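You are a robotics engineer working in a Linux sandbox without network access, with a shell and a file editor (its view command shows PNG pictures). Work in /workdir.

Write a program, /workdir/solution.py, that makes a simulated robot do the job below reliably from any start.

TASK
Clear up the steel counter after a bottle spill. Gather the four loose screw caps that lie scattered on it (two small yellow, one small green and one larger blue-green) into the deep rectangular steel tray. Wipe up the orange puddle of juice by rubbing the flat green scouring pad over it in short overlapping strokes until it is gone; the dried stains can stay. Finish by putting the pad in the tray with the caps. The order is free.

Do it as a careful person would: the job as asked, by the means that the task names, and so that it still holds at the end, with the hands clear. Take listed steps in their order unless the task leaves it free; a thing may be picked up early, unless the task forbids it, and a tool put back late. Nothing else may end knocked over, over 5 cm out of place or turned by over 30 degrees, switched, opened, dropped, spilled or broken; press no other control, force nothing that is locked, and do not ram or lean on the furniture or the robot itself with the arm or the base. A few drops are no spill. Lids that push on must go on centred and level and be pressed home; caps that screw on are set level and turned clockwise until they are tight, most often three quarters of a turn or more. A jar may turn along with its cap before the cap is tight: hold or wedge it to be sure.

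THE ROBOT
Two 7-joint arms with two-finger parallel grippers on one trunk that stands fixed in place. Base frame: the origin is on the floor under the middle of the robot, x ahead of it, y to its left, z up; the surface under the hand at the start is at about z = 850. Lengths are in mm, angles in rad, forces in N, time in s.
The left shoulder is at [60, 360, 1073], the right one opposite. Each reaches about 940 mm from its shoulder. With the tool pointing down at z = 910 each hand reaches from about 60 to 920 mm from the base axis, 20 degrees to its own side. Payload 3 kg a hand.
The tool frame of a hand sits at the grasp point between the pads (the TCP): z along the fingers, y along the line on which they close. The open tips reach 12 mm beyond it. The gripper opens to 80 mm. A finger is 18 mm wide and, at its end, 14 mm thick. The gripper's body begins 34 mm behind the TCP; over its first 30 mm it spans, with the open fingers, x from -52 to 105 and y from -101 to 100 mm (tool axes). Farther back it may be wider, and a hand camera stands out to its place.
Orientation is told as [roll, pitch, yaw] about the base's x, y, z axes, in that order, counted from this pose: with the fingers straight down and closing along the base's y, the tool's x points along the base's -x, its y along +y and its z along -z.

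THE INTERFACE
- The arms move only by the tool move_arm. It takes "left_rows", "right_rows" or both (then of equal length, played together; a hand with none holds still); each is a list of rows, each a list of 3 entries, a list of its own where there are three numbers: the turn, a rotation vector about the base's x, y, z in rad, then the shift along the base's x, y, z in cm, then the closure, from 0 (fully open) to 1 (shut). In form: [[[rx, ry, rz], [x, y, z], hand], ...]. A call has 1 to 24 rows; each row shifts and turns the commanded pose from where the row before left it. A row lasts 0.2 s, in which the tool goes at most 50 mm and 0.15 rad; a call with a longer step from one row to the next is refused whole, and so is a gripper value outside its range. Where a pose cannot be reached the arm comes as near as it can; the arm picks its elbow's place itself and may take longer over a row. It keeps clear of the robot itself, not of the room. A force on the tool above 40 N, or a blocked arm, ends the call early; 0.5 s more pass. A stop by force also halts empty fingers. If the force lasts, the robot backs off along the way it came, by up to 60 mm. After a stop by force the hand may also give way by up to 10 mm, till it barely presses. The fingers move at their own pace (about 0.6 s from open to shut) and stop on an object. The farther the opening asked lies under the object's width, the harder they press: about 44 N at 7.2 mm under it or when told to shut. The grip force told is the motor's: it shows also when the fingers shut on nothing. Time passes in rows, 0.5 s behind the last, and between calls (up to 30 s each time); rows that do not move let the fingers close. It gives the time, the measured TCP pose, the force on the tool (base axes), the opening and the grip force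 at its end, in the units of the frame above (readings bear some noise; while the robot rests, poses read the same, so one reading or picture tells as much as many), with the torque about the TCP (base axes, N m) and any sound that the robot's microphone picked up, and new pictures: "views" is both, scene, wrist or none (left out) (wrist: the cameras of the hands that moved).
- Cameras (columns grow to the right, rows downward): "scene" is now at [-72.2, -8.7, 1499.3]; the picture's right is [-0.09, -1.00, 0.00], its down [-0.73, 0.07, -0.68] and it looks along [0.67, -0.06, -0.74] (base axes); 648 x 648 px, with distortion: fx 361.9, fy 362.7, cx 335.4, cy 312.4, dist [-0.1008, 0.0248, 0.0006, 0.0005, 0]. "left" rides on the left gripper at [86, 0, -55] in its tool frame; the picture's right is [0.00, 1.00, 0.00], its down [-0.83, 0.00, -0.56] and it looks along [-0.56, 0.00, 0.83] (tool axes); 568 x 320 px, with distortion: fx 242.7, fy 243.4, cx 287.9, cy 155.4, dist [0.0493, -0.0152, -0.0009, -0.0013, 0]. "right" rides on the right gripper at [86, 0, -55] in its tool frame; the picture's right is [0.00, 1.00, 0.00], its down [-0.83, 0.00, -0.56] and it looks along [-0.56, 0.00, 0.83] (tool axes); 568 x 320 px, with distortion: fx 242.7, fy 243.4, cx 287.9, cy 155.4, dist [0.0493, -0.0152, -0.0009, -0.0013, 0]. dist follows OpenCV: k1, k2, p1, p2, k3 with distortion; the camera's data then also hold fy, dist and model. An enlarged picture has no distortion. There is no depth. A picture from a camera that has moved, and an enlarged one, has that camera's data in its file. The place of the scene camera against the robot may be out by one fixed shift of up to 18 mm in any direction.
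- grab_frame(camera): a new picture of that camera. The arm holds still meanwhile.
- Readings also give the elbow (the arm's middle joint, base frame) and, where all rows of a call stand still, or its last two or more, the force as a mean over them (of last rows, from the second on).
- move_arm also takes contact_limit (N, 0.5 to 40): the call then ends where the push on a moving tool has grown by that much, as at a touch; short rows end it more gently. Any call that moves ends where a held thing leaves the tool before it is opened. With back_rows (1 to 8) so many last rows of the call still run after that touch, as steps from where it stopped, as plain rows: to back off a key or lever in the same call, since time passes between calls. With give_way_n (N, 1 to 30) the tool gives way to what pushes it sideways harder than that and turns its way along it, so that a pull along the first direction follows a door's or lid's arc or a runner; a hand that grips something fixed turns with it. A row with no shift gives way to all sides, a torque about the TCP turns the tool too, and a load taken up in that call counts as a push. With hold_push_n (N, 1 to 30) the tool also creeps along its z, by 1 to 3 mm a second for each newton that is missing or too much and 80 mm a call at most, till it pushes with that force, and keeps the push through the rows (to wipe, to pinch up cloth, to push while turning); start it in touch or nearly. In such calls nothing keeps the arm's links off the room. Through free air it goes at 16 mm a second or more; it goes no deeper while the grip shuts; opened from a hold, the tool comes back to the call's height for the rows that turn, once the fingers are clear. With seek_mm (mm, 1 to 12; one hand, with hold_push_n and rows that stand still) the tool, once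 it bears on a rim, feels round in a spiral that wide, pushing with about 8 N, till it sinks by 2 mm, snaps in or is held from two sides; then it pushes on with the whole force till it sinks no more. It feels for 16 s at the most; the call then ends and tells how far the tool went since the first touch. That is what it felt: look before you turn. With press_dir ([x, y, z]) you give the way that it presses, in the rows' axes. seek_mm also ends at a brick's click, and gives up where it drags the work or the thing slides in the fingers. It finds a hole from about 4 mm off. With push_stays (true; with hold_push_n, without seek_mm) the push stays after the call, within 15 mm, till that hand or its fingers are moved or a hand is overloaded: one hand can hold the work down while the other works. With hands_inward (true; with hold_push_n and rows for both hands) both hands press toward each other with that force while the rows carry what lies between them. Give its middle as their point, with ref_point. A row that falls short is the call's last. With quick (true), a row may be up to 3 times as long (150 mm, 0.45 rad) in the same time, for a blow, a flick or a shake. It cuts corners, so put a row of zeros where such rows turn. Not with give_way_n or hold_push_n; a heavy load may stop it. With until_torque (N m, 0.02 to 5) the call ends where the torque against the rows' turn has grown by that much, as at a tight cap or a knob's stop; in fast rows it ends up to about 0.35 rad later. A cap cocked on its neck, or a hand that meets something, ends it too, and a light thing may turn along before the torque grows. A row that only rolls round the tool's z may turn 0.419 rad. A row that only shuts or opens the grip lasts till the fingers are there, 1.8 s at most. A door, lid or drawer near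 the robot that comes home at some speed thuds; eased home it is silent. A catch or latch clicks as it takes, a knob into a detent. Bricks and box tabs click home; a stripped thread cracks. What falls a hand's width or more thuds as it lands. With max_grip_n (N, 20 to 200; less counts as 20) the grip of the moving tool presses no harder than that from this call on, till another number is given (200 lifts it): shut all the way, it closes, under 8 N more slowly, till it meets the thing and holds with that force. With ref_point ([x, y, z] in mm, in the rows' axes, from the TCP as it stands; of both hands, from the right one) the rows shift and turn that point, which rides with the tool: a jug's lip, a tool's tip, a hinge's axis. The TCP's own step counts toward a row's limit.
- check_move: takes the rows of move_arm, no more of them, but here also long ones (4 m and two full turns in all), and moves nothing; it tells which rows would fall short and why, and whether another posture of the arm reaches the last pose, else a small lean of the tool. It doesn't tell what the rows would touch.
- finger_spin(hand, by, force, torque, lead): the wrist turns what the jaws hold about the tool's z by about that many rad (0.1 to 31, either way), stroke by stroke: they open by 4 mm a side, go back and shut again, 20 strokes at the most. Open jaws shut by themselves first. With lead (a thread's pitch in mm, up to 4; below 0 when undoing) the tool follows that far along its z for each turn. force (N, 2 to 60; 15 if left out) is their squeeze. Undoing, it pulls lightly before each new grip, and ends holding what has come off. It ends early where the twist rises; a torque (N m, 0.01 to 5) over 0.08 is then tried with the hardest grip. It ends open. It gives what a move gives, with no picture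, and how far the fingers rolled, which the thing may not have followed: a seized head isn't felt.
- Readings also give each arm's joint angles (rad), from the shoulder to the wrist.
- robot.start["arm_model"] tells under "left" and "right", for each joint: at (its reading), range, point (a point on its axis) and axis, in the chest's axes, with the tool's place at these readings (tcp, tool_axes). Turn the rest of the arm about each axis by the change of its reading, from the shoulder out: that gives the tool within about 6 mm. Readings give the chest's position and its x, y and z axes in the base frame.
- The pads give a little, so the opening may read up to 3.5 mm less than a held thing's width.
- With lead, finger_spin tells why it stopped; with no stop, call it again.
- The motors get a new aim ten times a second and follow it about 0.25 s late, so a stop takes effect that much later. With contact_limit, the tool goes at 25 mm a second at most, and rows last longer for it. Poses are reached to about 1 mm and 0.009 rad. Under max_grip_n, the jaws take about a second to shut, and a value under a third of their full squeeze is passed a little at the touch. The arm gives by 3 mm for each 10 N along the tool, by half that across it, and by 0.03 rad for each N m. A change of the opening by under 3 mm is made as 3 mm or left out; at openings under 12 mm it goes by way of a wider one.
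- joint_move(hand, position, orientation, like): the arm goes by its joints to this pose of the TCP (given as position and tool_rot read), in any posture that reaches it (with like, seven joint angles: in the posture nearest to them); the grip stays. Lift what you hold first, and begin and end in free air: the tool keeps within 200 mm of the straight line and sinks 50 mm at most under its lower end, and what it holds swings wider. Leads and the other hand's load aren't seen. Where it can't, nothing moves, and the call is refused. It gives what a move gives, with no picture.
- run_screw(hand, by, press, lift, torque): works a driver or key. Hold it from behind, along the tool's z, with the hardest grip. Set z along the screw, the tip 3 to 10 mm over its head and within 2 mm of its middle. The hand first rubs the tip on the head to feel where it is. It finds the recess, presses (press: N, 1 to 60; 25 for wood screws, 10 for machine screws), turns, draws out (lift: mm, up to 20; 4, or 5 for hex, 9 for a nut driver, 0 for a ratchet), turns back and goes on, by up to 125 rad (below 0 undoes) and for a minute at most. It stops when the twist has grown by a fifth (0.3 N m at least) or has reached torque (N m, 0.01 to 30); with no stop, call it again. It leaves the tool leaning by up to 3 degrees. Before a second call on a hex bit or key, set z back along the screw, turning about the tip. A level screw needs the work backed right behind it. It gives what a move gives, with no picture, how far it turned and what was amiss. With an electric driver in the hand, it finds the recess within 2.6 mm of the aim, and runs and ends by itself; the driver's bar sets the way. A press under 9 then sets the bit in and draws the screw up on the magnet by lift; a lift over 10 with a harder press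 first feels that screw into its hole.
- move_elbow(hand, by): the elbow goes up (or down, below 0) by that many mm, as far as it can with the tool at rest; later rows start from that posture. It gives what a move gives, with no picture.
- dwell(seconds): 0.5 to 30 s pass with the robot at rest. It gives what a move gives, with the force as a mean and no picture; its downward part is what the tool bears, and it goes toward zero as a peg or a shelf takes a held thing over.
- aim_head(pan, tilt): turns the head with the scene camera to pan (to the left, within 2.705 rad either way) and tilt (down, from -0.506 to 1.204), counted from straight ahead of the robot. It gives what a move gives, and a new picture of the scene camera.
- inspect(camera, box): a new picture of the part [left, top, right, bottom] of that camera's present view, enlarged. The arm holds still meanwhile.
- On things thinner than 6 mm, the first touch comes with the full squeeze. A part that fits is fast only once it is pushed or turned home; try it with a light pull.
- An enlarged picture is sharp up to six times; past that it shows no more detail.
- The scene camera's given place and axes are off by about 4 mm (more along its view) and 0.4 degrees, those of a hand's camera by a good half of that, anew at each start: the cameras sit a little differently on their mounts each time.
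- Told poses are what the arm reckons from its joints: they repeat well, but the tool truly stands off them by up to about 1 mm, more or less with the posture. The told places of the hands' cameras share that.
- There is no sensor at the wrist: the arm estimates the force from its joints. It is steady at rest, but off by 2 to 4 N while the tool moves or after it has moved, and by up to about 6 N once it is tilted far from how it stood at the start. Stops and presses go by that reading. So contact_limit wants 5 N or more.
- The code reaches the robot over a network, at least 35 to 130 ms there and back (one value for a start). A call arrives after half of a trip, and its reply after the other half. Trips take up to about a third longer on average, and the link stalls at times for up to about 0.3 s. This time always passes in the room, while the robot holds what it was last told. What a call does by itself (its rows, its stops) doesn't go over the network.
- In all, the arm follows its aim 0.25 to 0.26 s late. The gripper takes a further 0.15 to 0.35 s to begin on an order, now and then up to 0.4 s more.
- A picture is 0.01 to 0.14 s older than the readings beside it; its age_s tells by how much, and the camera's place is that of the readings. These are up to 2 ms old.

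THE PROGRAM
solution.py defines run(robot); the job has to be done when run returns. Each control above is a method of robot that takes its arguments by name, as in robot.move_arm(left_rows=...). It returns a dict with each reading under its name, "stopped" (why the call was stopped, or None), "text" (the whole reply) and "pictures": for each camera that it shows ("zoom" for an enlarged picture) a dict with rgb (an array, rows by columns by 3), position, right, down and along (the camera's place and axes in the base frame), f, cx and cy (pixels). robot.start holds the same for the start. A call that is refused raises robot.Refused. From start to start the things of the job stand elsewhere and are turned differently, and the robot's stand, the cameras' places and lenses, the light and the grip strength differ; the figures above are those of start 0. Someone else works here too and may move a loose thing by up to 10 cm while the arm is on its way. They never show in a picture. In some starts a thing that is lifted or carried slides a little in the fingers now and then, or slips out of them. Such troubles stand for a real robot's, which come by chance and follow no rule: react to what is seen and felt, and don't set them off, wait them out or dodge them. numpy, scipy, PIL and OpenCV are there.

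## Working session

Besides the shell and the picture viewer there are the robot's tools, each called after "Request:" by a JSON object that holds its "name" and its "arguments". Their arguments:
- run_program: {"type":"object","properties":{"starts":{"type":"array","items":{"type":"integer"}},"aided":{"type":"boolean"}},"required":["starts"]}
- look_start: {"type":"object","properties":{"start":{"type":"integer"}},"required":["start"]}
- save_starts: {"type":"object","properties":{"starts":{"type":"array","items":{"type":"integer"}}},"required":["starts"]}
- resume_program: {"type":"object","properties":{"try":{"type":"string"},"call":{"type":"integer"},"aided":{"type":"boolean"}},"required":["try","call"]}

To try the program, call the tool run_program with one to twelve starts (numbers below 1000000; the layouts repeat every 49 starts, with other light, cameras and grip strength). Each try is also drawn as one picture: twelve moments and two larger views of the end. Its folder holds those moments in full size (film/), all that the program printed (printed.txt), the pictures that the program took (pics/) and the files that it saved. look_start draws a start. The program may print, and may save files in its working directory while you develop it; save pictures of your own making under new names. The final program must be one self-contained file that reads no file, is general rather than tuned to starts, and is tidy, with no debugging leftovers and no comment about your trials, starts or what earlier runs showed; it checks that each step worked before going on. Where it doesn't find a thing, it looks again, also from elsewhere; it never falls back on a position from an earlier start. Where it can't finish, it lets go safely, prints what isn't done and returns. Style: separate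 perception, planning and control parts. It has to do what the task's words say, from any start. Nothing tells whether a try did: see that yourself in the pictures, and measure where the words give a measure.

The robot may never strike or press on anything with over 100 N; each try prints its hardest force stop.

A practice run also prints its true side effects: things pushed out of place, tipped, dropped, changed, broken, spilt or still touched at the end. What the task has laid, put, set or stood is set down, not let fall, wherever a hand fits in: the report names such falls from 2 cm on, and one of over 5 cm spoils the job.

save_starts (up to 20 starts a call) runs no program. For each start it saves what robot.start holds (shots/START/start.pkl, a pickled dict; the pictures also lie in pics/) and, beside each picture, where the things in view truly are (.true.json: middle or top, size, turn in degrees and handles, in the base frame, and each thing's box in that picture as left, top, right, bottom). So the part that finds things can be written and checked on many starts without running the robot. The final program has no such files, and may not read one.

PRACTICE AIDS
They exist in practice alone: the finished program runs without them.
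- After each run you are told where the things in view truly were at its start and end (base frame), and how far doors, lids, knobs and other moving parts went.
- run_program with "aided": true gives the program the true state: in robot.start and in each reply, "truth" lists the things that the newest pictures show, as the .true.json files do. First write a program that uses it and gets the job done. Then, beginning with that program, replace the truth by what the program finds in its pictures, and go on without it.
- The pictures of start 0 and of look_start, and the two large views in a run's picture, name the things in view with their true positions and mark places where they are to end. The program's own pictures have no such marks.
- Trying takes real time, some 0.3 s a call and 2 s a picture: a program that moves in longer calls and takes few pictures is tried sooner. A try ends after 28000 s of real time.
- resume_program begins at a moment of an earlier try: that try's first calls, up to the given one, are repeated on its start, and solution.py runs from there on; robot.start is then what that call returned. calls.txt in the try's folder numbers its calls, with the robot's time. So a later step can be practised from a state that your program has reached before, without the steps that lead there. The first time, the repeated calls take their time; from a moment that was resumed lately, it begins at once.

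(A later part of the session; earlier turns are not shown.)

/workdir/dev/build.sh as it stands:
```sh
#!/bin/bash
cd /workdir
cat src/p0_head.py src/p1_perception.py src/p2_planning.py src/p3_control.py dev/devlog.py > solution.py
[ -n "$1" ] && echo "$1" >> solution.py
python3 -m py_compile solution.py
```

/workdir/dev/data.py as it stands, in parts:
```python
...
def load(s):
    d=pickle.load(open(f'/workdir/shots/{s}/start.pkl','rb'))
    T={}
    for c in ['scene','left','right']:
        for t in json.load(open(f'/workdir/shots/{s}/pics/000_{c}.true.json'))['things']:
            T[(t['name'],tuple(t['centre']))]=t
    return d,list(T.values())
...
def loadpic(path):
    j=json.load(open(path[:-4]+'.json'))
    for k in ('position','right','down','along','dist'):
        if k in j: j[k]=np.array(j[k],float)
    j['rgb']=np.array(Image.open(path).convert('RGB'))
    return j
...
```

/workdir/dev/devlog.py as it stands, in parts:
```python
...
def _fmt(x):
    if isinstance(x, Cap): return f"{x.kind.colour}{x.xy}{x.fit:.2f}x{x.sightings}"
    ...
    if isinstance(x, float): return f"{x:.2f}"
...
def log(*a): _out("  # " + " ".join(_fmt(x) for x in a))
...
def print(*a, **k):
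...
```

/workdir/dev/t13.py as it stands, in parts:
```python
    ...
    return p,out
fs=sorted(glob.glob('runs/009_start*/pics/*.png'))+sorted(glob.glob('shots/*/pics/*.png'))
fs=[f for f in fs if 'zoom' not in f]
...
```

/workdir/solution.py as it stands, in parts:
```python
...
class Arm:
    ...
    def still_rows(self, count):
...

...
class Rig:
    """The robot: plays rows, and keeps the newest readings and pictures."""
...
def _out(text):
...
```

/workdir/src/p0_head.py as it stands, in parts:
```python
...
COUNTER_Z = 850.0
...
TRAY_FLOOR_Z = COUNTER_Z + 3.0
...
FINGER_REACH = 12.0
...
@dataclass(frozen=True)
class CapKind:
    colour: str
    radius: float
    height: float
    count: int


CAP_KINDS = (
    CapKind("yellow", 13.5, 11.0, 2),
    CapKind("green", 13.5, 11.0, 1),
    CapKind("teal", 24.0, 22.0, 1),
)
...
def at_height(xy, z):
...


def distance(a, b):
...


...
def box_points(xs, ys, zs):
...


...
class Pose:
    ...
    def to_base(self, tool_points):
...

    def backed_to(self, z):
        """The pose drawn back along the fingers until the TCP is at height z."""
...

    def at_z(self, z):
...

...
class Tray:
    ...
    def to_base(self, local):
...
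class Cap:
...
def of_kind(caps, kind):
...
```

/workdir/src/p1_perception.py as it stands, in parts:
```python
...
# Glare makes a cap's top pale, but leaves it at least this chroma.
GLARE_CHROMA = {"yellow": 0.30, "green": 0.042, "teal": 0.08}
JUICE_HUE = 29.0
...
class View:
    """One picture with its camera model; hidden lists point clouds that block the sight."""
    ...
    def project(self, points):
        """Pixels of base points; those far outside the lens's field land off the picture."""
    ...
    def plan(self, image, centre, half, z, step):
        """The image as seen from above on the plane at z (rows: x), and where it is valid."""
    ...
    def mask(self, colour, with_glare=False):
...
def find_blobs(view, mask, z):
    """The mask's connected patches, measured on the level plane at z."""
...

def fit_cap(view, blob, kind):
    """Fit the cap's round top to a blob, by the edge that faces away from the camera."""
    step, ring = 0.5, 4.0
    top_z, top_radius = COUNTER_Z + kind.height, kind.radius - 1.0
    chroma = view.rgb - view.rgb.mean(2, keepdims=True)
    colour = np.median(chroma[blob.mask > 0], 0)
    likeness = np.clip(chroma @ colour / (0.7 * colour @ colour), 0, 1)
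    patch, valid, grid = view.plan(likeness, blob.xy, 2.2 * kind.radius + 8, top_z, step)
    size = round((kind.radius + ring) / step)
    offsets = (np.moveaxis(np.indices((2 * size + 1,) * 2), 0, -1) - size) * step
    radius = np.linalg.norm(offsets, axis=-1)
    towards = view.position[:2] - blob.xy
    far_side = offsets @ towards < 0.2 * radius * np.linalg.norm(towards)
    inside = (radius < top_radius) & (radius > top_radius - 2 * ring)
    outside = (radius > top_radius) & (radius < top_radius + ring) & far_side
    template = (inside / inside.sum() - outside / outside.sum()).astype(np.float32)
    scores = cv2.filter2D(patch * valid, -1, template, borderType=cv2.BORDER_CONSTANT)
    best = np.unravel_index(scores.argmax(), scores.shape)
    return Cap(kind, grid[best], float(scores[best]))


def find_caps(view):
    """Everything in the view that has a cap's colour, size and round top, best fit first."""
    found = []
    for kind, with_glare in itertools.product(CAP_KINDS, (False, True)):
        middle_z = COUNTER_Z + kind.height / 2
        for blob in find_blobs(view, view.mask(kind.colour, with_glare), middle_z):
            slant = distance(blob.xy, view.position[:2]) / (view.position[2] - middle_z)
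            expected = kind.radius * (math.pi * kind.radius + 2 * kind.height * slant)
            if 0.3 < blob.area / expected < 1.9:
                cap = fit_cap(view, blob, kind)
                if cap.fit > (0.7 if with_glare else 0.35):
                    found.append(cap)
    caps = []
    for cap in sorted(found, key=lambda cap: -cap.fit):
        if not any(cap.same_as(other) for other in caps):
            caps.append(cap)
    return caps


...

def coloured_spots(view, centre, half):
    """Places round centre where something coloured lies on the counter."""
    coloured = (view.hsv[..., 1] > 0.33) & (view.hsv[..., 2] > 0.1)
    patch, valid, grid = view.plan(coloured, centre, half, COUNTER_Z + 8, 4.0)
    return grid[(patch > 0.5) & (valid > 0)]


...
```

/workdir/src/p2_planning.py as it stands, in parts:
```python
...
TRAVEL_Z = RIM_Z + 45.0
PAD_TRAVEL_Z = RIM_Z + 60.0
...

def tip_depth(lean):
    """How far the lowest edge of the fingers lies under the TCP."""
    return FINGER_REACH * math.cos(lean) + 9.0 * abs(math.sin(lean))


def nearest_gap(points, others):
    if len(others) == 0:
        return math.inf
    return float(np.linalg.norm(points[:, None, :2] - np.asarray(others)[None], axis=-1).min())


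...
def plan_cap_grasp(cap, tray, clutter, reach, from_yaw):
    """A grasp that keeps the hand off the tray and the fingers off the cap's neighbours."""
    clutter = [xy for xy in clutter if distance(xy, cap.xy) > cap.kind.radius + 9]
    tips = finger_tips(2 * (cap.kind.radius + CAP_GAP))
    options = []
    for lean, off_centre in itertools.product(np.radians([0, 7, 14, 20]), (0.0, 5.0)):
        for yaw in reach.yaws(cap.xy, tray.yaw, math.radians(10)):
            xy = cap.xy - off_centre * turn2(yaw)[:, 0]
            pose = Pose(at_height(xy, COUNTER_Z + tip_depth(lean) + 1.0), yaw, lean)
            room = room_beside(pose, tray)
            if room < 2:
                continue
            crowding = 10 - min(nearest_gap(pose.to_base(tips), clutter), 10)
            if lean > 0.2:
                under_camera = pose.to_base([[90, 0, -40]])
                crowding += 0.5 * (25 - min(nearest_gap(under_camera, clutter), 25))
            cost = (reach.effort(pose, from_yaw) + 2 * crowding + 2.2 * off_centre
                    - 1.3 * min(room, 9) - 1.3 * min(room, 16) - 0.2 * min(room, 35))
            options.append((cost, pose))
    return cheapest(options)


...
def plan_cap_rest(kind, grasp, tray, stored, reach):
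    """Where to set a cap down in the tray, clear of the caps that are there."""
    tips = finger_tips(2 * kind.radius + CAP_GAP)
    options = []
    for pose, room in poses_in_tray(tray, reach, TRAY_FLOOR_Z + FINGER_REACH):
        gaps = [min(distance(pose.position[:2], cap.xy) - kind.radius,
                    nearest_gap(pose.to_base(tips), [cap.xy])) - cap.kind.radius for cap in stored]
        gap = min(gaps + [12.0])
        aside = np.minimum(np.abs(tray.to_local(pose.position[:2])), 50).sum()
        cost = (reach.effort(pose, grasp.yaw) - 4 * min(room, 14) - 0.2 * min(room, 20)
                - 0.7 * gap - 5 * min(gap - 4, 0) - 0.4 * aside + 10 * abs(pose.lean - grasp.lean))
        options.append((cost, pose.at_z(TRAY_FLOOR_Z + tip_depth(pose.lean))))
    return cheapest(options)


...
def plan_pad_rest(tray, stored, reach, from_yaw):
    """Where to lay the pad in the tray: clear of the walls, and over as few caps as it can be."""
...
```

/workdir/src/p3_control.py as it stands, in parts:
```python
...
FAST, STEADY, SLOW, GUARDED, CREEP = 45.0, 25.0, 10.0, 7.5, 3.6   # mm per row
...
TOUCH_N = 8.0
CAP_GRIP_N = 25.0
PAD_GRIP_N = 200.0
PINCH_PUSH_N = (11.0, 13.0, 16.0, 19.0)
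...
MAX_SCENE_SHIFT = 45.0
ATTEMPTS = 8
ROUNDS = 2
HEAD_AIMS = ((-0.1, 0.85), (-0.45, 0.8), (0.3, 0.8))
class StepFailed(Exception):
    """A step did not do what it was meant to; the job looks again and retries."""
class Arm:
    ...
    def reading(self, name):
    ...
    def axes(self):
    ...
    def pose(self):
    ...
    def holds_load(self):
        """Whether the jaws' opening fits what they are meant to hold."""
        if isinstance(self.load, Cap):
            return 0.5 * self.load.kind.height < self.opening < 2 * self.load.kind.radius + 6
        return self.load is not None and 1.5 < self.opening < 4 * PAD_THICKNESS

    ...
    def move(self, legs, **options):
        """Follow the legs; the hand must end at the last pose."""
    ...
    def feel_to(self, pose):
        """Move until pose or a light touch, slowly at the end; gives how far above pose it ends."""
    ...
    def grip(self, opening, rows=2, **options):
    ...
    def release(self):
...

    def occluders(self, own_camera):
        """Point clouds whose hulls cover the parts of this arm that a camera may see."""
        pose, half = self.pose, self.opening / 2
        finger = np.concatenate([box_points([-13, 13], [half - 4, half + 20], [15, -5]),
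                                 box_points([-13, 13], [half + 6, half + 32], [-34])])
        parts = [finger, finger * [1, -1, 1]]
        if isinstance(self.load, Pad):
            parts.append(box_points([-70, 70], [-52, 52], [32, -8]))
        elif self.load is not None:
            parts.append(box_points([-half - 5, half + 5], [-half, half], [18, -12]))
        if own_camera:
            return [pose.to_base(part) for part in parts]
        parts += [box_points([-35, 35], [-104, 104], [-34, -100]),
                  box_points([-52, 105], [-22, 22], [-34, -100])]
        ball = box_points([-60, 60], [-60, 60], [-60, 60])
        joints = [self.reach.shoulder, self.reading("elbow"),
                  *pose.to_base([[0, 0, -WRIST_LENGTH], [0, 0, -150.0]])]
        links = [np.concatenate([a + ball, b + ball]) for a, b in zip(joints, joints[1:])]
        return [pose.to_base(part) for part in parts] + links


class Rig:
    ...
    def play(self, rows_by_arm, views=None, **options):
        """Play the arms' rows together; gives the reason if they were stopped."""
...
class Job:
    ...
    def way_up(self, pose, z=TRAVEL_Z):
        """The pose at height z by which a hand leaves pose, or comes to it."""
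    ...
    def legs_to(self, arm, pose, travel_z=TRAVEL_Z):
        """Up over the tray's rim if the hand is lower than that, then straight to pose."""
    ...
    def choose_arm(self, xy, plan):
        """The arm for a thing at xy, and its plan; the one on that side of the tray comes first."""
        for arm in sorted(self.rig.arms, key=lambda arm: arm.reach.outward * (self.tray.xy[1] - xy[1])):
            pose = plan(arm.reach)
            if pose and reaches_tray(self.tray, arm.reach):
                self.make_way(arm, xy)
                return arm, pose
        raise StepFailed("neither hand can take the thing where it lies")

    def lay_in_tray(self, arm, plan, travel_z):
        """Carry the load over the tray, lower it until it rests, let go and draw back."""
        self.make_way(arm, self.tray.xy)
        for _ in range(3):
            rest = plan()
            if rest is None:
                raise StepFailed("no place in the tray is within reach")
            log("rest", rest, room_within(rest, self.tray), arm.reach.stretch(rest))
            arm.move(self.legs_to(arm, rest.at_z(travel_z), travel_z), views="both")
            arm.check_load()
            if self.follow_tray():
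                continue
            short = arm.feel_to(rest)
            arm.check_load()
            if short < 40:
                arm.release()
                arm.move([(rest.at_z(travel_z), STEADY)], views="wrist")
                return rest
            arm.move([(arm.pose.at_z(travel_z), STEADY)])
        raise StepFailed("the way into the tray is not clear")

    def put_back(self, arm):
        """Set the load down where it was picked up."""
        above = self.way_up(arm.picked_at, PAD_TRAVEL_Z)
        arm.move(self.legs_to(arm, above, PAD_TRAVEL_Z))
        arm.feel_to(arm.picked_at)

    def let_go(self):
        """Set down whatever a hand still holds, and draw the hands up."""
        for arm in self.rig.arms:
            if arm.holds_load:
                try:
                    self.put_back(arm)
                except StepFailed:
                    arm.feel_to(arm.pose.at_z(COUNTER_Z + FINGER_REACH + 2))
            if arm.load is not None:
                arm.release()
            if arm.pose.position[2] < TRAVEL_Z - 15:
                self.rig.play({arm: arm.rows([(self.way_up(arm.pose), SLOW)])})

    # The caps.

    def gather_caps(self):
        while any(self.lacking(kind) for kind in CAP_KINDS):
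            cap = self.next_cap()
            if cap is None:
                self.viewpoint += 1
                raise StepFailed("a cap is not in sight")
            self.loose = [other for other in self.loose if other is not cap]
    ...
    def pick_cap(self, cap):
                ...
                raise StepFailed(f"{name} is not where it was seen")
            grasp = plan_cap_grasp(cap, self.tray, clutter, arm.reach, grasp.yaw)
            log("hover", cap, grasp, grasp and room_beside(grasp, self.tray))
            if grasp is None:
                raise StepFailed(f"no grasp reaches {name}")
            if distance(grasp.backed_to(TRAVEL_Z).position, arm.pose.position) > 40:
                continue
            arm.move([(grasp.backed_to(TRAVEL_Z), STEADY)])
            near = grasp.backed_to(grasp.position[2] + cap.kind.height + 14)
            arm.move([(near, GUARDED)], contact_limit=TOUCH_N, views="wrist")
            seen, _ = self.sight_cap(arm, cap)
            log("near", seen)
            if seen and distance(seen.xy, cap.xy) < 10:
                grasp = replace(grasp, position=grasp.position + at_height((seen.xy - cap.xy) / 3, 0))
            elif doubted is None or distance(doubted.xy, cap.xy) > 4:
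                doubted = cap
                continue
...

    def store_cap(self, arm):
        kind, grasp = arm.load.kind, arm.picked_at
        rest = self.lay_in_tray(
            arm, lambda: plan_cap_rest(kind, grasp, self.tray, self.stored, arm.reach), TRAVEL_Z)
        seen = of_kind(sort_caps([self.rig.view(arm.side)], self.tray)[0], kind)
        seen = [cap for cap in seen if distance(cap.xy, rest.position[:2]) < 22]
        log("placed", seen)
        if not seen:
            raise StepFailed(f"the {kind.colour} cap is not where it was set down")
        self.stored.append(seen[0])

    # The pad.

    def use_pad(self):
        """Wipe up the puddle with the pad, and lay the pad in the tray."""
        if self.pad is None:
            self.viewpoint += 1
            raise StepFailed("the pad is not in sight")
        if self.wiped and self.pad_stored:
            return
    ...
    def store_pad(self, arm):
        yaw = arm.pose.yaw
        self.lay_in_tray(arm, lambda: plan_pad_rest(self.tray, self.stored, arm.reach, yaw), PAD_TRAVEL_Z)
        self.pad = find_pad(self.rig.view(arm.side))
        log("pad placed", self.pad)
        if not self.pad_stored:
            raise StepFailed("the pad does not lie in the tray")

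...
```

```bash
cd /workdir; python3 - <<'E'
def edit(p, pairs):
    s=open(p).read()
    for a,b in pairs:
        assert s.count(a)==1,(p,a[:60],s.count(a))
        s=s.replace(a,b)
    open(p,'w').write(s)
def between(p,a,b):
    s=open(p).read(); return s[s.index(a):s.index(b)]

edit('src/p0_head.py',[
('''class CapKind:
    colour: str
    radius: float
    height: float
    count: int
''','''class CapKind:
    """free_skirt is how much of the cap's thin lower edge a grasp leaves untouched."""
    colour: str
    radius: float
    height: float
    free_skirt: float
    count: int
'''),
('"yellow", 13.5, 11.0, 2)','"yellow", 13.5, 11.0, 3.5, 2)'),
('"green", 13.5, 11.0, 1)','"green", 13.5, 11.0, 3.5, 1)'),
('"teal", 24.0, 22.0, 1)','"teal", 24.0, 22.0, 8.0, 1)'),
])
P='src/p1_perception.py'
edit(P,[
('{"yellow": 0.30, "green": 0.042, "teal": 0.08}','{"yellow": 0.25, "green": 0.038, "teal": 0.05}'),
('''def fit_cap(view, blob, kind):
    """Fit the cap's round top to a blob, by the edge that faces away from the camera."""''',
'''def fit_caps(view, blob, kind, count):
    """Fit so many round tops to a blob, by their edges that face away from the camera."""'''),
('''    best = np.unravel_index(scores.argmax(), scores.shape)
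    return Cap(kind, grid[best], float(scores[best]))
''','''    peaks = scores >= cv2.dilate(scores, np.ones((9, 9), np.uint8))
    caps = []
    for _ in range(count):
        best = np.unravel_index((scores * peaks).argmax(), scores.shape)
        caps.append(Cap(kind, grid[best], float(scores[best] * peaks[best])))
        peaks &= np.linalg.norm(grid - grid[best], axis=-1) > 1.8 * kind.radius
    return caps
'''),
('''            if 0.3 < blob.area / expected < 1.9:
                cap = fit_cap(view, blob, kind)
                if cap.fit > (0.7 if with_glare else 0.35):
                    found.append(cap)
''','''            share = blob.area / expected
            if 0.3 < share < 0.9 + kind.count:
                touching = kind.count if share > 1.3 else 1
                least_fit = 0.7 if with_glare else 0.5 if touching > 1 else 0.35
                found += [cap for cap in fit_caps(view, blob, kind, touching) if cap.fit > least_fit]
'''),
('''def coloured_spots(''','''def cap_at_fingers(view, kind, pose, opening):
    """Whether the hand's own camera shows the cap's colour filling much of the open jaws."""
    line = box_points([0], np.linspace(-1, 1, 41) * (opening / 2 - 2), [0])
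    columns, rows = view.project(pose.to_base(line)).round().astype(int).T
    return bool(view.mask(kind.colour, with_glare=True)[rows, columns].mean() > 0.35)


def coloured_spots('''),
])
P='src/p2_planning.py'
edit(P,[
(between(P,'def tip_depth','def nearest_gap'),''),
('Pose(at_height(xy, COUNTER_Z + tip_depth(lean) + 1.0), yaw, lean)','Pose(at_height(xy, COUNTER_Z + FINGER_REACH + cap.kind.free_skirt), yaw, lean)'),
('options.append((cost, pose.at_z(TRAY_FLOOR_Z + tip_depth(pose.lean))))','options.append((cost, pose))'),
('gap = min(gaps + [12.0])','gap = min(gaps + [16.0])'),
('- 0.7 * gap - 5 * min(gap - 4, 0)','- 0.7 * gap - 5 * min(gap - 6, 0)'),
])
P='src/p3_control.py'
edit(P,[
('''ATTEMPTS = 8
''','''PRISE_TILTS = (0.16, -0.16, 0.16, -0.16)
ATTEMPTS = 8
'''),
('''    def occluders(self, own_camera):''','''    def prise(self, tilt, depth):
        """Tilt the hand sideways and sink by depth at the most, until it touches."""
        tilting = [(self.axes[:, 0] * tilt / 2).tolist(), [0.0] * 3, self.closure]
        sinking = [[0.0] * 3, [0.0, 0.0, -CREEP / 10], self.closure]
        self.rig.play({self: [tilting] * 2 + [sinking] * round(depth / CREEP)}, contact_limit=TOUCH_N)

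    def occluders(self, own_camera):'''),
('''            pose = plan(arm.reach)
''','''            pose = arm.load is None and plan(arm.reach)
'''),
('"""Carry the load over the tray, lower it until it rests, let go and draw back."""','"""Carry the load over the tray and lower it until it rests there."""'),
('''                arm.release()
                arm.move([(rest.at_z(travel_z), STEADY)], views="wrist")
                return rest
''','''                return rest
'''),
(between(P,'    def put_back(self, arm):','    # The caps.'),'''    def put_back(self, arm):
        """Set the load down where it was picked up, or else right where the hand is."""
        try:
            above = self.way_up(arm.picked_at, PAD_TRAVEL_Z)
            arm.move(self.legs_to(arm, above, PAD_TRAVEL_Z))
            arm.feel_to(arm.picked_at)
        except StepFailed:
            if arm.holds_load:
                arm.feel_to(arm.pose.at_z(COUNTER_Z + FINGER_REACH + 2))
        if isinstance(arm.load, Cap) and arm.holds_load:
            self.leave_cap(arm)

    def let_go(self):
        """Set down whatever a hand still holds, and draw the hands up."""
        for arm in self.rig.arms:
            if arm.load is not None:
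                arm.grip(0.0, rows=4)
            if arm.holds_load:
                self.put_back(arm)
            if arm.load is not None:
                arm.release()
            if arm.pose.position[2] < TRAVEL_Z - 15:
                self.rig.play({arm: arm.rows([(self.way_up(arm.pose), SLOW)])})

'''),
('''        return self.load is not None and 1.5''','''        return self.load is not None and 1.5'''),
('''        """Whether the jaws' opening fits what they are meant to hold."""
''','''        """Whether the jaws press on something as wide as what they are meant to hold."""
        if self.reading("grip_force") < LEAST_GRIP_N:
            return False
'''),
('CAP_GRIP_N = 25.0\n','LEAST_GRIP_N = 5.0\nCAP_GRIP_N = 25.0\n'),
('near = grasp.backed_to(grasp.position[2] + cap.kind.height + 14)','near = grasp.backed_to(COUNTER_Z + cap.kind.height + FINGER_REACH + 15)'),
(between(P,'    def store_cap(self, arm):','    # The pad.'),'''    def leave_cap(self, arm):
        """Open the jaws, rise a little, and give the cap as seen lying there.

        A cap that clings to a finger is prised off against the surface under it.
        """
        held, down = arm.load, arm.pose
        arm.release()
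        for tilt in PRISE_TILTS + (None,):
            arm.move([(self.way_up(down, down.position[2] + 30), STEADY)], views="wrist")
            view = self.rig.view(arm.side)
            for cap in of_kind(find_caps(view), held.kind):
                if distance(cap.xy, down.position[:2]) < 20:
                    return cap
            if not cap_at_fingers(view, held.kind, arm.pose, arm.opening):
                raise StepFailed(f"the {held.kind.colour} cap is not where it was set down")
            log("CLINGS")
            if tilt:
                arm.prise(tilt, 40.0)
        arm.load = held
        raise StepFailed(f"the {held.kind.colour} cap clings to a finger")

    def store_cap(self, arm):
        kind, grasp = arm.load.kind, arm.picked_at
        rest = self.lay_in_tray(
            arm, lambda: plan_cap_rest(kind, grasp, self.tray, self.stored, arm.reach), TRAVEL_Z)
        self.stored.append(self.leave_cap(arm))
        log("placed", self.stored[-1])
        arm.move([(rest.at_z(TRAVEL_Z), STEADY)])

'''),
('''        self.lay_in_tray(arm, lambda: plan_pad_rest(self.tray, self.stored, arm.reach, yaw), PAD_TRAVEL_Z)
''','''        rest = self.lay_in_tray(
            arm, lambda: plan_pad_rest(self.tray, self.stored, arm.reach, yaw), PAD_TRAVEL_Z)
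        arm.release()
        arm.move([(rest.at_z(PAD_TRAVEL_Z), STEADY)], views="wrist")
'''),
])
E
grep -h "w=[2-5]\.[0-9] " runs/010_start*/log.txt | grep -o "g=[0-9.]*" | cut -c3- | sort -n | sed -n '1p;2p;$p'; dev/build.sh; sed -i "s#sorted(glob.glob('runs/009_start\*/pics/\*.png'))#sorted(glob.glob('runs/010_start*/pics/0[0-5]*.png'))#" dev/t13.py; python3 dev/t13.py > /tmp/t13.txt; wc -l /tmp/t13.txt; sed 's/runs.010_start//' /tmp/t13.txt| cut -c1-120 | head -70
```

```text
14.7
14.9
42.6
21 /tmp/t13.txt
540
104583/014_right.png ['NEW teal[ 583. -107.] f0.81 d999']
104583/052_right.png ['NEW yellow[ 669. -147.] f0.58 d29']
104583/053_right.png ['NEW yellow[ 664. -150.] f0.66 d29']
104583/054_right.png ['NEW yellow[ 666. -144.] f0.51 d30']
104583/056_right.png ['NEW yellow[ 664. -149.] f0.67 d29']
104583/057_right.png ['NEW yellow[ 669. -147.] f0.61 d28']
104583/059_right.png ['NEW yellow[ 664. -149.] f0.66 d29']
12309/030_left.png ['NEW green[400.  82.] f0.92 d999']
220028/014_right.png ['NEW yellow[578.  95.] f0.70 d999']
220028/021_right.png ['NEW teal[ 570. -157.] f0.70 d999']
220028/025_right.png ['NEW teal[ 569. -157.] f0.72 d999']
220028/030_left.png ['NEW green[479.  81.] f0.94 d999']
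30394/003_right.png ['NEW yellow[ 471. -403.] f0.88 d999']
30394/029_left.png ['NEW green[440.  76.] f0.79 d999']
58717/038_left.png ['NEW teal[ 423. -257.] f0.71 d999']
7015/050_left.png ['NEW green[ 522. -188.] f0.71 d999']
731004/014_right.png ['NEW green[436.  75.] f0.74 d999']
731004/021_right.png ['NEW teal[ 505. -162.] f0.73 d999']
731004/025_right.png ['NEW teal[ 505. -161.] f0.71 d999']
888884/029_left.png ['NEW green[330.  38.] f0.91 d999']
```

```bash
cd /workdir; cat > /tmp/a.py <<'E'
import sys; sys.path.insert(0,'/workdir'); sys.path.insert(0,'/workdir/dev')
import numpy as np, data, solution as S
for f in ('051_left','053_right'):
    v=S.View(data.loadpic(f'runs/010_start104583/pics/{f}.png')); k=S.CAP_KINDS[0]
    for g in (0,1):
        for b in S.find_blobs(v,v.mask('yellow',g),855.5): print(f,g,b.xy,round(b.area),S._fmt(S.fit_caps(v,b,k,2)))
    print(S._fmt(S.find_caps(v)))
E
python3 /tmp/a.py
```

```text
051_left 0 [ 651.1 -153.5] 1251 [yellow[ 662.1 -160.5]0.82x1 yellow[ 641.1 -148. ]0.42x1]
051_left 1 [ 651.1 -153.5] 1251 [yellow[ 662.1 -160.5]0.82x1 yellow[ 641.1 -148. ]0.42x1]
[green[ 611.3 -188.4]0.84x1 yellow[ 662.1 -160.5]0.82x1 teal[ 588.7 -115.6]0.64x1]
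053_right 0 [ 650.5 -145. ] 1193 [yellow[ 639.5 -133.5]0.68x1 yellow[ 664.  -149.5]0.66x1]
053_right 1 [ 650.5 -145. ] 1193 [yellow[ 639.5 -133.5]0.68x1 yellow[ 664.  -149.5]0.66x1]
[green[ 611.2 -177.8]0.78x1 teal[ 586.8 -104.6]0.76x1 yellow[ 639.5 -133.5]0.68x1 yellow[ 664.  -149.5]0.66x1]
```

```bash
cd /workdir; python3 - <<'E'
p='src/p1_perception.py'; s=open(p).read()
a='''                touching = kind.count if share > 1.3 else 1
                least_fit = 0.7 if with_glare else 0.5 if touching > 1 else 0.35
                found += [cap for cap in fit_caps(view, blob, kind, touching) if cap.fit > least_fit]
'''
b='''                fitted = fit_caps(view, blob, kind, kind.count if share > 1.3 else 1)
                found += [cap for cap in fitted if cap.fit > (0.7 if with_glare else 0.35)]
'''
assert a in s; open(p,'w').write(s.replace(a,b))
E
dev/build.sh; cp /tmp/t13.txt /tmp/t13a.txt; python3 dev/t13.py > /tmp/t13.txt; diff /tmp/t13a.txt /tmp/t13.txt | cut -c1-140
```

```text
2a3
> runs/010_start104583/051_left.png ['NEW yellow[ 641. -148.] f0.42 d24']
4a6
> runs/010_start104583/054_left.png ['NEW yellow[ 636. -157.] f0.45 d25']
```

```bash
cd /workdir; cat > dev/exp_drop.py <<'E'


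def dev_drops(what, budget):
    state = {"left": budget, "rng": None, "skip": False}
    play = Rig.play
    def faulty(self, rows_by_arm, views=None, **options):
        if state["rng"] is None: state["rng"] = np.random.default_rng(int(abs(self.arms[0].pose.position[0]) * 10))
        rng = state["rng"]
        arm, rows = next(iter(rows_by_arm.items()))
        moving = sum(np.linalg.norm(r[1]) for r in rows) > 8
        if len(rows_by_arm) == 1 and isinstance(arm.load, what) and arm.holds_load and not options and moving and state["left"] and rng.random() < 0.6:
            state["left"] -= 1
            k = int(rng.integers(2, max(3, len(rows) - 2)))
            play(self, {arm: rows[:k]})
            _out(f"DROP at {_fmt(arm.pose)} outside {0}")
            c = arm.closure
            arm.grip(arm.opening + (8 if what is Cap else 40)); arm.closure = c
            play(self, {arm: arm.still_rows(1)}, views=views)
            return "injected slip"
        return play(self, rows_by_arm, views, **options)
    Rig.play = faulty
E
dev/build.sh; cat dev/exp_drop.py >> solution.py; echo "dev_drops(Cap, 3); dev_caps_only()" >> solution.py; python3 -m py_compile solution.py
```

```text
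(no output)
```

Request:
{"name": "run_program", "arguments": {"starts": [343068,451310,77779,104583,1028,1006,1030,1033]}}

```text
start 343068: the program ran to its end; ended at 187 s after 73 calls; force stops 0; side effects: none; picture: runs/013_start343068/film.png
truly, at the start (base frame, mm): lid middle [436.0, 80.0, 855.0], turned -90.0 degrees; steel pan middle [548.0, -215.0, 900.0], turned -5.0 degrees; lid middle [466.0, -400.0, 855.0], turned -90.0 degrees; lid middle [566.0, -410.0, 861.0], turned -90.0 degrees; lid middle [536.0, 90.0, 855.0], turned -90.0 degrees; scouring pad middle [650.0, 170.0, 855.0]; mug middle [890.0, -330.0, 1497.0], turned -140.0 degrees; mug middle [890.0, -460.0, 1497.0], turned -157.0 degrees
truly, at the end (base frame, mm): lid middle [524.0, -243.0, 859.0], turned -92.0 degrees; steel pan middle [548.0, -215.0, 900.0], turned -5.0 degrees; lid middle [581.0, -173.0, 859.0], turned -128.0 degrees; lid middle [548.0, -298.0, 865.0], turned -90.0 degrees; lid middle [487.0, -209.0, 859.0], turned -180.0 degrees; scouring pad middle [650.0, 170.0, 855.0]; hand scoop middle [896.0, -170.0, 871.0], turned -85.0 degrees; nail brush middle [676.0, -550.0, 867.0], turned -102.0 degrees
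truly, parts that move: first fridge door turns from 0 (shut) to 105 (open) degrees: 0 at the start, 0 to 0 on the way, 0 at the end; kitchen scale tare button slides from 0 (shut) to 2 (open) mm: -0 at the start, -0 to -0 on the way, -0 at the end; fridge power switch turns from -9 (shut) to 9 (open) degrees: 9 at the start, 9 to 9 on the way, 9 at the end; fridge thermostat dial turns from -60 (shut) to 60 (open) degrees: 0 at the start, 0 to 0 on the way, 0 at the end
Looking again: the right hand did not arrive (injected slip).
Looking again: the right hand did not arrive (injected slip).
Looking again: the right hand did not arrive (injected slip).
[]

start 451310: the program ran to its end; ended at 204 s after 84 calls; force stops 0; side effects: none; picture: runs/013_start451310/film.png
truly, at the start (base frame, mm): lid middle [451.0, 80.0, 855.0], turned -90.0 degrees; steel pan middle [620.0, -120.0, 900.0], turned 164.0 degrees; lid middle [481.0, -400.0, 855.0], turned -90.0 degrees; lid middle [581.0, -410.0, 861.0], turned -90.0 degrees; lid middle [551.0, 90.0, 855.0], turned -90.0 degrees; scouring pad middle [650.0, 170.0, 855.0]; mug middle [890.0, -330.0, 1497.0], turned -140.0 degrees; side plate middle [950.0, -130.0, 1460.0], turned -113.0 degrees; side plate middle [950.0, -130.0, 1466.0], turned -69.0 degrees
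truly, at the end (base frame, mm): lid middle [583.0, -161.0, 859.0], turned -151.0 degrees; steel pan middle [620.0, -120.0, 900.0], turned 164.0 degrees; lid middle [646.0, -121.0, 859.0], turned 84.0 degrees; lid middle [610.0, -71.0, 865.0], turned -110.0 degrees; lid middle [593.0, -125.0, 859.0], turned -102.0 degrees; scouring pad middle [650.0, 170.0, 855.0]; hand scoop middle [911.0, -170.0, 871.0], turned -85.0 degrees; kitchen scale tare button middle [904.0, 15.0, 869.0], slid to -0.0 (shut 0.0, open 2.0)
truly, parts that move: kitchen scale tare button slides from 0 (shut) to 2 (open) mm: -0 at the start, -0 to -0 on the way, -0 at the end; first fridge door turns from 0 (shut) to 105 (open) degrees: 0 at the start, 0 to 0 on the way, 0 at the end; fridge power switch turns from -9 (shut) to 9 (open) degrees: 9 at the start, 9 to 9 on the way, 9 at the end; fridge thermostat dial turns from -60 (shut) to 60 (open) degrees: 0 at the start, 0 to 0 on the way, 0 at the end
Looking again: the right hand did not arrive (injected slip).
Looking again: the right hand did not arrive (injected slip).
Looking again: the right hand did not arrive (injected slip).
[]

start 77779: the program ran to its end; ended at 215 s after 86 calls; force stops 0; side effects: none; picture: runs/013_start77779/film.png
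truly, at the start (base frame, mm): lid middle [364.0, 80.0, 855.0], turned -90.0 degrees; steel pan middle [538.0, -176.0, 900.0], turned -176.0 degrees; lid middle [394.0, -400.0, 855.0], turned -90.0 degrees; lid middle [494.0, -410.0, 861.0], turned -90.0 degrees; lid middle [464.0, 90.0, 855.0], turned -90.0 degrees; scouring pad middle [650.0, 170.0, 855.0]; dinner plate middle [950.0, 140.0, 1462.0], turned -113.0 degrees; dinner plate middle [950.0, 140.0, 1469.0], turned -69.0 degrees; dinner plate middle [950.0, 140.0, 1475.0], turned -88.0 degrees; dinner plate middle [950.0, 140.0, 1481.0], turned -115.0 degrees; teaspoon middle [774.0, 300.0, 857.0], turned -80.0 degrees; clear tub lid middle [924.0, 290.0, 956.0], turned -87.0 degrees; kitchen scale tare button middle [818.0, 15.0, 869.0], slid to -0.0 (shut 0.0, open 2.0); nail brush middle [604.0, -550.0, 867.0], turned -102.0 degrees; hand scoop middle [824.0, -170.0, 871.0], turned -85.0 degrees; used mug middle [854.0, -370.0, 897.0], turned 110.0 degrees
truly, at the end (base frame, mm): lid middle [518.0, -222.0, 859.0], turned -90.0 degrees; steel pan middle [538.0, -176.0, 900.0], turned -176.0 degrees; lid middle [513.0, -133.0, 859.0], turned -80.0 degrees; lid middle [565.0, -165.0, 865.0], turned -90.0 degrees; lid middle [472.0, -180.0, 859.0], turned -180.0 degrees; scouring pad middle [650.0, 170.0, 855.0]; hand scoop middle [824.0, -170.0, 871.0], turned -85.0 degrees; kitchen scale tare button middle [818.0, 15.0, 869.0], slid to -0.0 (shut 0.0, open 2.0); used mug middle [854.0, -370.0, 897.0], turned 110.0 degrees; lid middle [954.0, -230.0, 956.0], turned -90.0 degrees; nail brush middle [604.0, -550.0, 867.0], turned -102.0 degrees
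truly, parts that move: kitchen scale tare button slides from 0 (shut) to 2 (open) mm: -0 at the start, -0 to -0 on the way, -0 at the end; first fridge door turns from 0 (shut) to 105 (open) degrees: 0 at the start, 0 to 0 on the way, 0 at the end; fridge power switch turns from -9 (shut) to 9 (open) degrees: 9 at the start, 9 to 9 on the way, 9 at the end; fridge thermostat dial turns from -60 (shut) to 60 (open) degrees: 0 at the start, 0 to 0 on the way, 0 at the end
Looking again: the right hand did not arrive (injected slip).
Looking again: the left hand did not arrive (injected slip).
Looking again: the left hand did not arrive (injected slip).
[]

start 104583: the program ran to its end; ended at 215 s after 86 calls; force stops 0; side effects: none; picture: runs/013_start104583/film.png
truly, at the start (base frame, mm): lid middle [436.0, 80.0, 855.0], turned -90.0 degrees; steel pan middle [611.0, -155.0, 900.0], turned 58.0 degrees; lid middle [466.0, -400.0, 855.0], turned -90.0 degrees; lid middle [566.0, -410.0, 861.0], turned -90.0 degrees; lid middle [536.0, 90.0, 855.0], turned -90.0 degrees; scouring pad middle [700.0, 170.0, 855.0]
truly, at the end (base frame, mm): lid middle [622.0, -189.0, 859.0], turned 167.0 degrees; steel pan middle [611.0, -155.0, 900.0], turned 58.0 degrees; lid middle [660.0, -155.0, 859.0], turned 160.0 degrees; lid middle [561.0, -152.0, 865.0], turned -9.0 degrees; lid middle [622.0, -130.0, 859.0], turned 116.0 degrees; scouring pad middle [700.0, 170.0, 855.0]; hand scoop middle [896.0, -170.0, 871.0], turned -85.0 degrees; kitchen scale tare button middle [890.0, 15.0, 869.0], slid to -0.0 (shut 0.0, open 2.0); lid middle [1026.0, -230.0, 956.0], turned -90.0 degrees; used mug middle [926.0, -370.0, 897.0], turned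 110.0 degrees
truly, parts that move: kitchen scale tare button slides from 0 (shut) to 2 (open) mm: -0 at the start, -0 to -0 on the way, -0 at the end; fridge power switch turns from -9 (shut) to 9 (open) degrees: 9 at the start, 9 to 9 on the way, 9 at the end; fridge thermostat dial turns from -60 (shut) to 60 (open) degrees: 0 at the start, 0 to 0 on the way, 0 at the end; first fridge door turns from 0 (shut) to 105 (open) degrees: 0 at the start, 0 to 0 on the way, 0 at the end
Looking again: the left hand did not arrive (injected slip).
Looking again: the left hand did not arrive (injected slip).
Looking again: the left hand did not arrive (injected slip).
[]

start 1028: the program ran to its end; ended at 122 s after 45 calls; force stops 0; side effects: none; picture: runs/013_start1028/film.png
truly, at the start (base frame, mm): lid middle [370.0, 180.0, 855.0], turned -90.0 degrees; steel pan middle [522.0, -42.0, 900.0], turned 177.0 degrees; lid middle [400.0, -300.0, 855.0], turned -90.0 degrees; lid middle [500.0, -310.0, 861.0], turned -90.0 degrees; lid middle [470.0, 190.0, 855.0], turned -90.0 degrees; scouring pad middle [650.0, 270.0, 855.0]; mug middle [890.0, -230.0, 1497.0], turned -140.0 degrees; hand scoop middle [830.0, -70.0, 871.0], turned -85.0 degrees; side plate middle [950.0, -30.0, 1460.0], turned -113.0 degrees; side plate middle [950.0, -30.0, 1466.0], turned -69.0 degrees; side plate middle [950.0, -30.0, 1472.0], turned -88.0 degrees; side plate middle [950.0, -30.0, 1479.0], turned -115.0 degrees; teaspoon middle [780.0, 400.0, 857.0], turned -80.0 degrees
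truly, at the end (base frame, mm): lid middle [547.0, -85.0, 859.0], turned -100.0 degrees; steel pan middle [522.0, -42.0, 900.0], turned 177.0 degrees; lid middle [499.0, -28.0, 859.0], turned -90.0 degrees; lid middle [549.0, 5.0, 865.0], turned -90.0 degrees; lid middle [498.0, -64.0, 859.0], turned -90.0 degrees; scouring pad middle [650.0, 270.0, 855.0]; hand scoop middle [830.0, -70.0, 871.0], turned -85.0 degrees; kitchen scale tare button middle [824.0, 115.0, 869.0], slid to -0.0 (shut 0.0, open 2.0)
truly, parts that move: kitchen scale tare button slides from 0 (shut) to 2 (open) mm: -0 at the start, -0 to -0 on the way, -0 at the end; fridge power switch turns from -9 (shut) to 9 (open) degrees: 9 at the start, 9 to 9 on the way, 9 at the end; fridge thermostat dial turns from -60 (shut) to 60 (open) degrees: 0 at the start, 0 to 0 on the way, 0 at the end; first fridge door turns from 0 (shut) to 105 (open) degrees: 0 at the start, 0 to 0 on the way, 0 at the end
[]

start 1006: the program ran to its end; ended at 215 s after 80 calls; force stops 0; side effects: none; picture: runs/013_start1006/film.png
truly, at the start (base frame, mm): lid middle [368.0, 80.0, 855.0], turned -90.0 degrees; steel pan middle [519.0, -101.0, 900.0], turned -175.0 degrees; lid middle [398.0, -400.0, 855.0], turned -90.0 degrees; lid middle [498.0, -410.0, 861.0], turned -90.0 degrees; lid middle [468.0, 90.0, 855.0], turned -90.0 degrees; scouring pad middle [650.0, 170.0, 855.0]; teaspoon middle [778.0, 300.0, 857.0], turned -80.0 degrees; clear tub lid middle [928.0, 290.0, 956.0], turned -87.0 degrees; kitchen scale tare button middle [822.0, 15.0, 869.0], slid to -0.0 (shut 0.0, open 2.0); clear tub middle [928.0, 290.0, 900.0], turned -87.0 degrees; kitchen scale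 middle [908.0, 70.0, 859.0], turned -90.0 degrees; dinner plate middle [950.0, 140.0, 1462.0], turned -113.0 degrees; dinner plate middle [950.0, 140.0, 1469.0], turned -69.0 degrees; dinner plate middle [950.0, 140.0, 1475.0], turned -88.0 degrees; dinner plate middle [950.0, 140.0, 1481.0], turned -115.0 degrees
truly, at the end (base frame, mm): lid middle [397.0, 23.0, 855.0], turned 146.0 degrees; steel pan middle [519.0, -101.0, 900.0], turned -175.0 degrees; lid middle [544.0, -90.0, 859.0], turned -90.0 degrees; lid middle [492.0, -59.0, 865.0], turned -90.0 degrees; lid middle [498.0, -142.0, 859.0], turned -89.0 degrees; scouring pad middle [650.0, 170.0, 855.0]; hand scoop middle [828.0, -170.0, 871.0], turned -85.0 degrees; kitchen scale tare button middle [822.0, 15.0, 869.0], slid to -0.0 (shut 0.0, open 2.0)
truly, parts that move: kitchen scale tare button slides from 0 (shut) to 2 (open) mm: -0 at the start, -0 to -0 on the way, -0 at the end; fridge power switch turns from -9 (shut) to 9 (open) degrees: 9 at the start, 9 to 9 on the way, 9 at the end; fridge thermostat dial turns from -60 (shut) to 60 (open) degrees: 0 at the start, 0 to 0 on the way, 0 at the end; first fridge door turns from 0 (shut) to 105 (open) degrees: 0 at the start, 0 to 0 on the way, 0 at the end
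Looking again: the left hand did not arrive (injected slip).
Looking again: the left hand did not arrive (injected slip).
Looking again: neither hand can take the thing where it lies.
Looking again: neither hand can take the thing where it lies.
Looking again: neither hand can take the thing where it lies.
Looking again: neither hand can take the thing where it lies.
Looking again: no grasp reaches the green cap.
Looking again: no grasp reaches the green cap.
['a green cap is not in the tray']

start 1030: the program ran to its end; ended at 181 s after 73 calls; force stops 0; side effects: none; picture: runs/013_start1030/film.png
truly, at the start (base frame, mm): lid middle [431.0, 80.0, 855.0], turned -90.0 degrees; steel pan middle [536.0, -89.0, 900.0], turned 0.0 degrees; lid middle [461.0, -400.0, 855.0], turned -90.0 degrees; lid middle [561.0, -410.0, 861.0], turned -90.0 degrees; lid middle [531.0, 90.0, 855.0], turned -90.0 degrees; scouring pad middle [700.0, 170.0, 855.0]
truly, at the end (base frame, mm): lid middle [561.0, -115.0, 859.0], turned -88.0 degrees; steel pan middle [536.0, -89.0, 900.0], turned 0.0 degrees; lid middle [561.0, -44.0, 859.0], turned -91.0 degrees; lid middle [529.0, -168.0, 865.0], turned -89.0 degrees; lid middle [507.0, -118.0, 859.0], turned -90.0 degrees; scouring pad middle [700.0, 170.0, 855.0]; kitchen scale tare button middle [885.0, 15.0, 869.0], slid to -0.0 (shut 0.0, open 2.0); hand scoop middle [891.0, -170.0, 871.0], turned -85.0 degrees
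truly, parts that move: kitchen scale tare button slides from 0 (shut) to 2 (open) mm: -0 at the start, -0 to -0 on the way, -0 at the end; first fridge door turns from 0 (shut) to 105 (open) degrees: 0 at the start, 0 to 0 on the way, 0 at the end; fridge power switch turns from -9 (shut) to 9 (open) degrees: 9 at the start, 9 to 9 on the way, 9 at the end; fridge thermostat dial turns from -60 (shut) to 60 (open) degrees: 0 at the start, 0 to 0 on the way, 0 at the end
Looking again: the right hand did not arrive (injected slip).
Looking again: the right hand did not arrive (injected slip).
Looking again: the right hand did not arrive (injected slip).
[]

start 1033: the program ran to its end; ended at 191 s after 76 calls; force stops 0; side effects: none; picture: runs/013_start1033/film.png
truly, at the start (base frame, mm): lid middle [334.0, 130.0, 855.0], turned -90.0 degrees; steel pan middle [497.0, -62.0, 900.0], turned 169.0 degrees; lid middle [364.0, -350.0, 855.0], turned -90.0 degrees; lid middle [464.0, -360.0, 861.0], turned -90.0 degrees; lid middle [434.0, 140.0, 855.0], turned -90.0 degrees; scouring pad middle [600.0, 220.0, 855.0]; mug middle [840.0, -280.0, 1497.0], turned -140.0 degrees; hand scoop middle [794.0, -120.0, 871.0], turned -85.0 degrees; sanitiser bottle trigger middle [937.0, -383.0, 1075.0], turned to -0.0 degrees (shut 0.0, open 20.0); lid middle [924.0, -180.0, 956.0], turned -90.0 degrees; used mug middle [824.0, -320.0, 897.0], turned 110.0 degrees; side plate middle [900.0, -80.0, 1460.0], turned -113.0 degrees; side plate middle [900.0, -80.0, 1466.0], turned -69.0 degrees; side plate middle [900.0, -80.0, 1472.0], turned -88.0 degrees; side plate middle [900.0, -80.0, 1479.0], turned -115.0 degrees; mug middle [840.0, -410.0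, 1497.0], turned -157.0 degrees
truly, at the end (base frame, mm): lid middle [421.0, 11.0, 868.0], turned -162.0 degrees; steel pan middle [497.0, -62.0, 900.0], turned 169.0 degrees; lid middle [532.0, -21.0, 859.0], turned -100.0 degrees; lid middle [477.0, -43.0, 865.0], turned -98.0 degrees; lid middle [516.0, -112.0, 859.0], turned -90.0 degrees; scouring pad middle [600.0, 220.0, 855.0]; hand scoop middle [794.0, -120.0, 871.0], turned -85.0 degrees; kitchen scale tare button middle [788.0, 65.0, 869.0], slid to -0.0 (shut 0.0, open 2.0)
truly, parts that move: sanitiser bottle trigger turns from 0 (shut) to 20 (open) degrees: -0 at the start, -0 to -0 on the way, -0 at the end; kitchen scale tare button slides from 0 (shut) to 2 (open) mm: -0 at the start, -0 to -0 on the way, -0 at the end; first fridge door turns from 0 (shut) to 105 (open) degrees: 0 at the start, 0 to 0 on the way, 0 at the end; fridge power switch turns from -9 (shut) to 9 (open) degrees: 9 at the start, 9 to 9 on the way, 9 at the end; fridge thermostat dial turns from -60 (shut) to 60 (open) degrees: 0 at the start, 0 to 0 on the way, 0 at the end
Looking again: the right hand did not arrive (injected slip).
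Looking again: the left hand did not arrive (injected slip).
Looking again: the left hand did not arrive (injected slip).
[]
```

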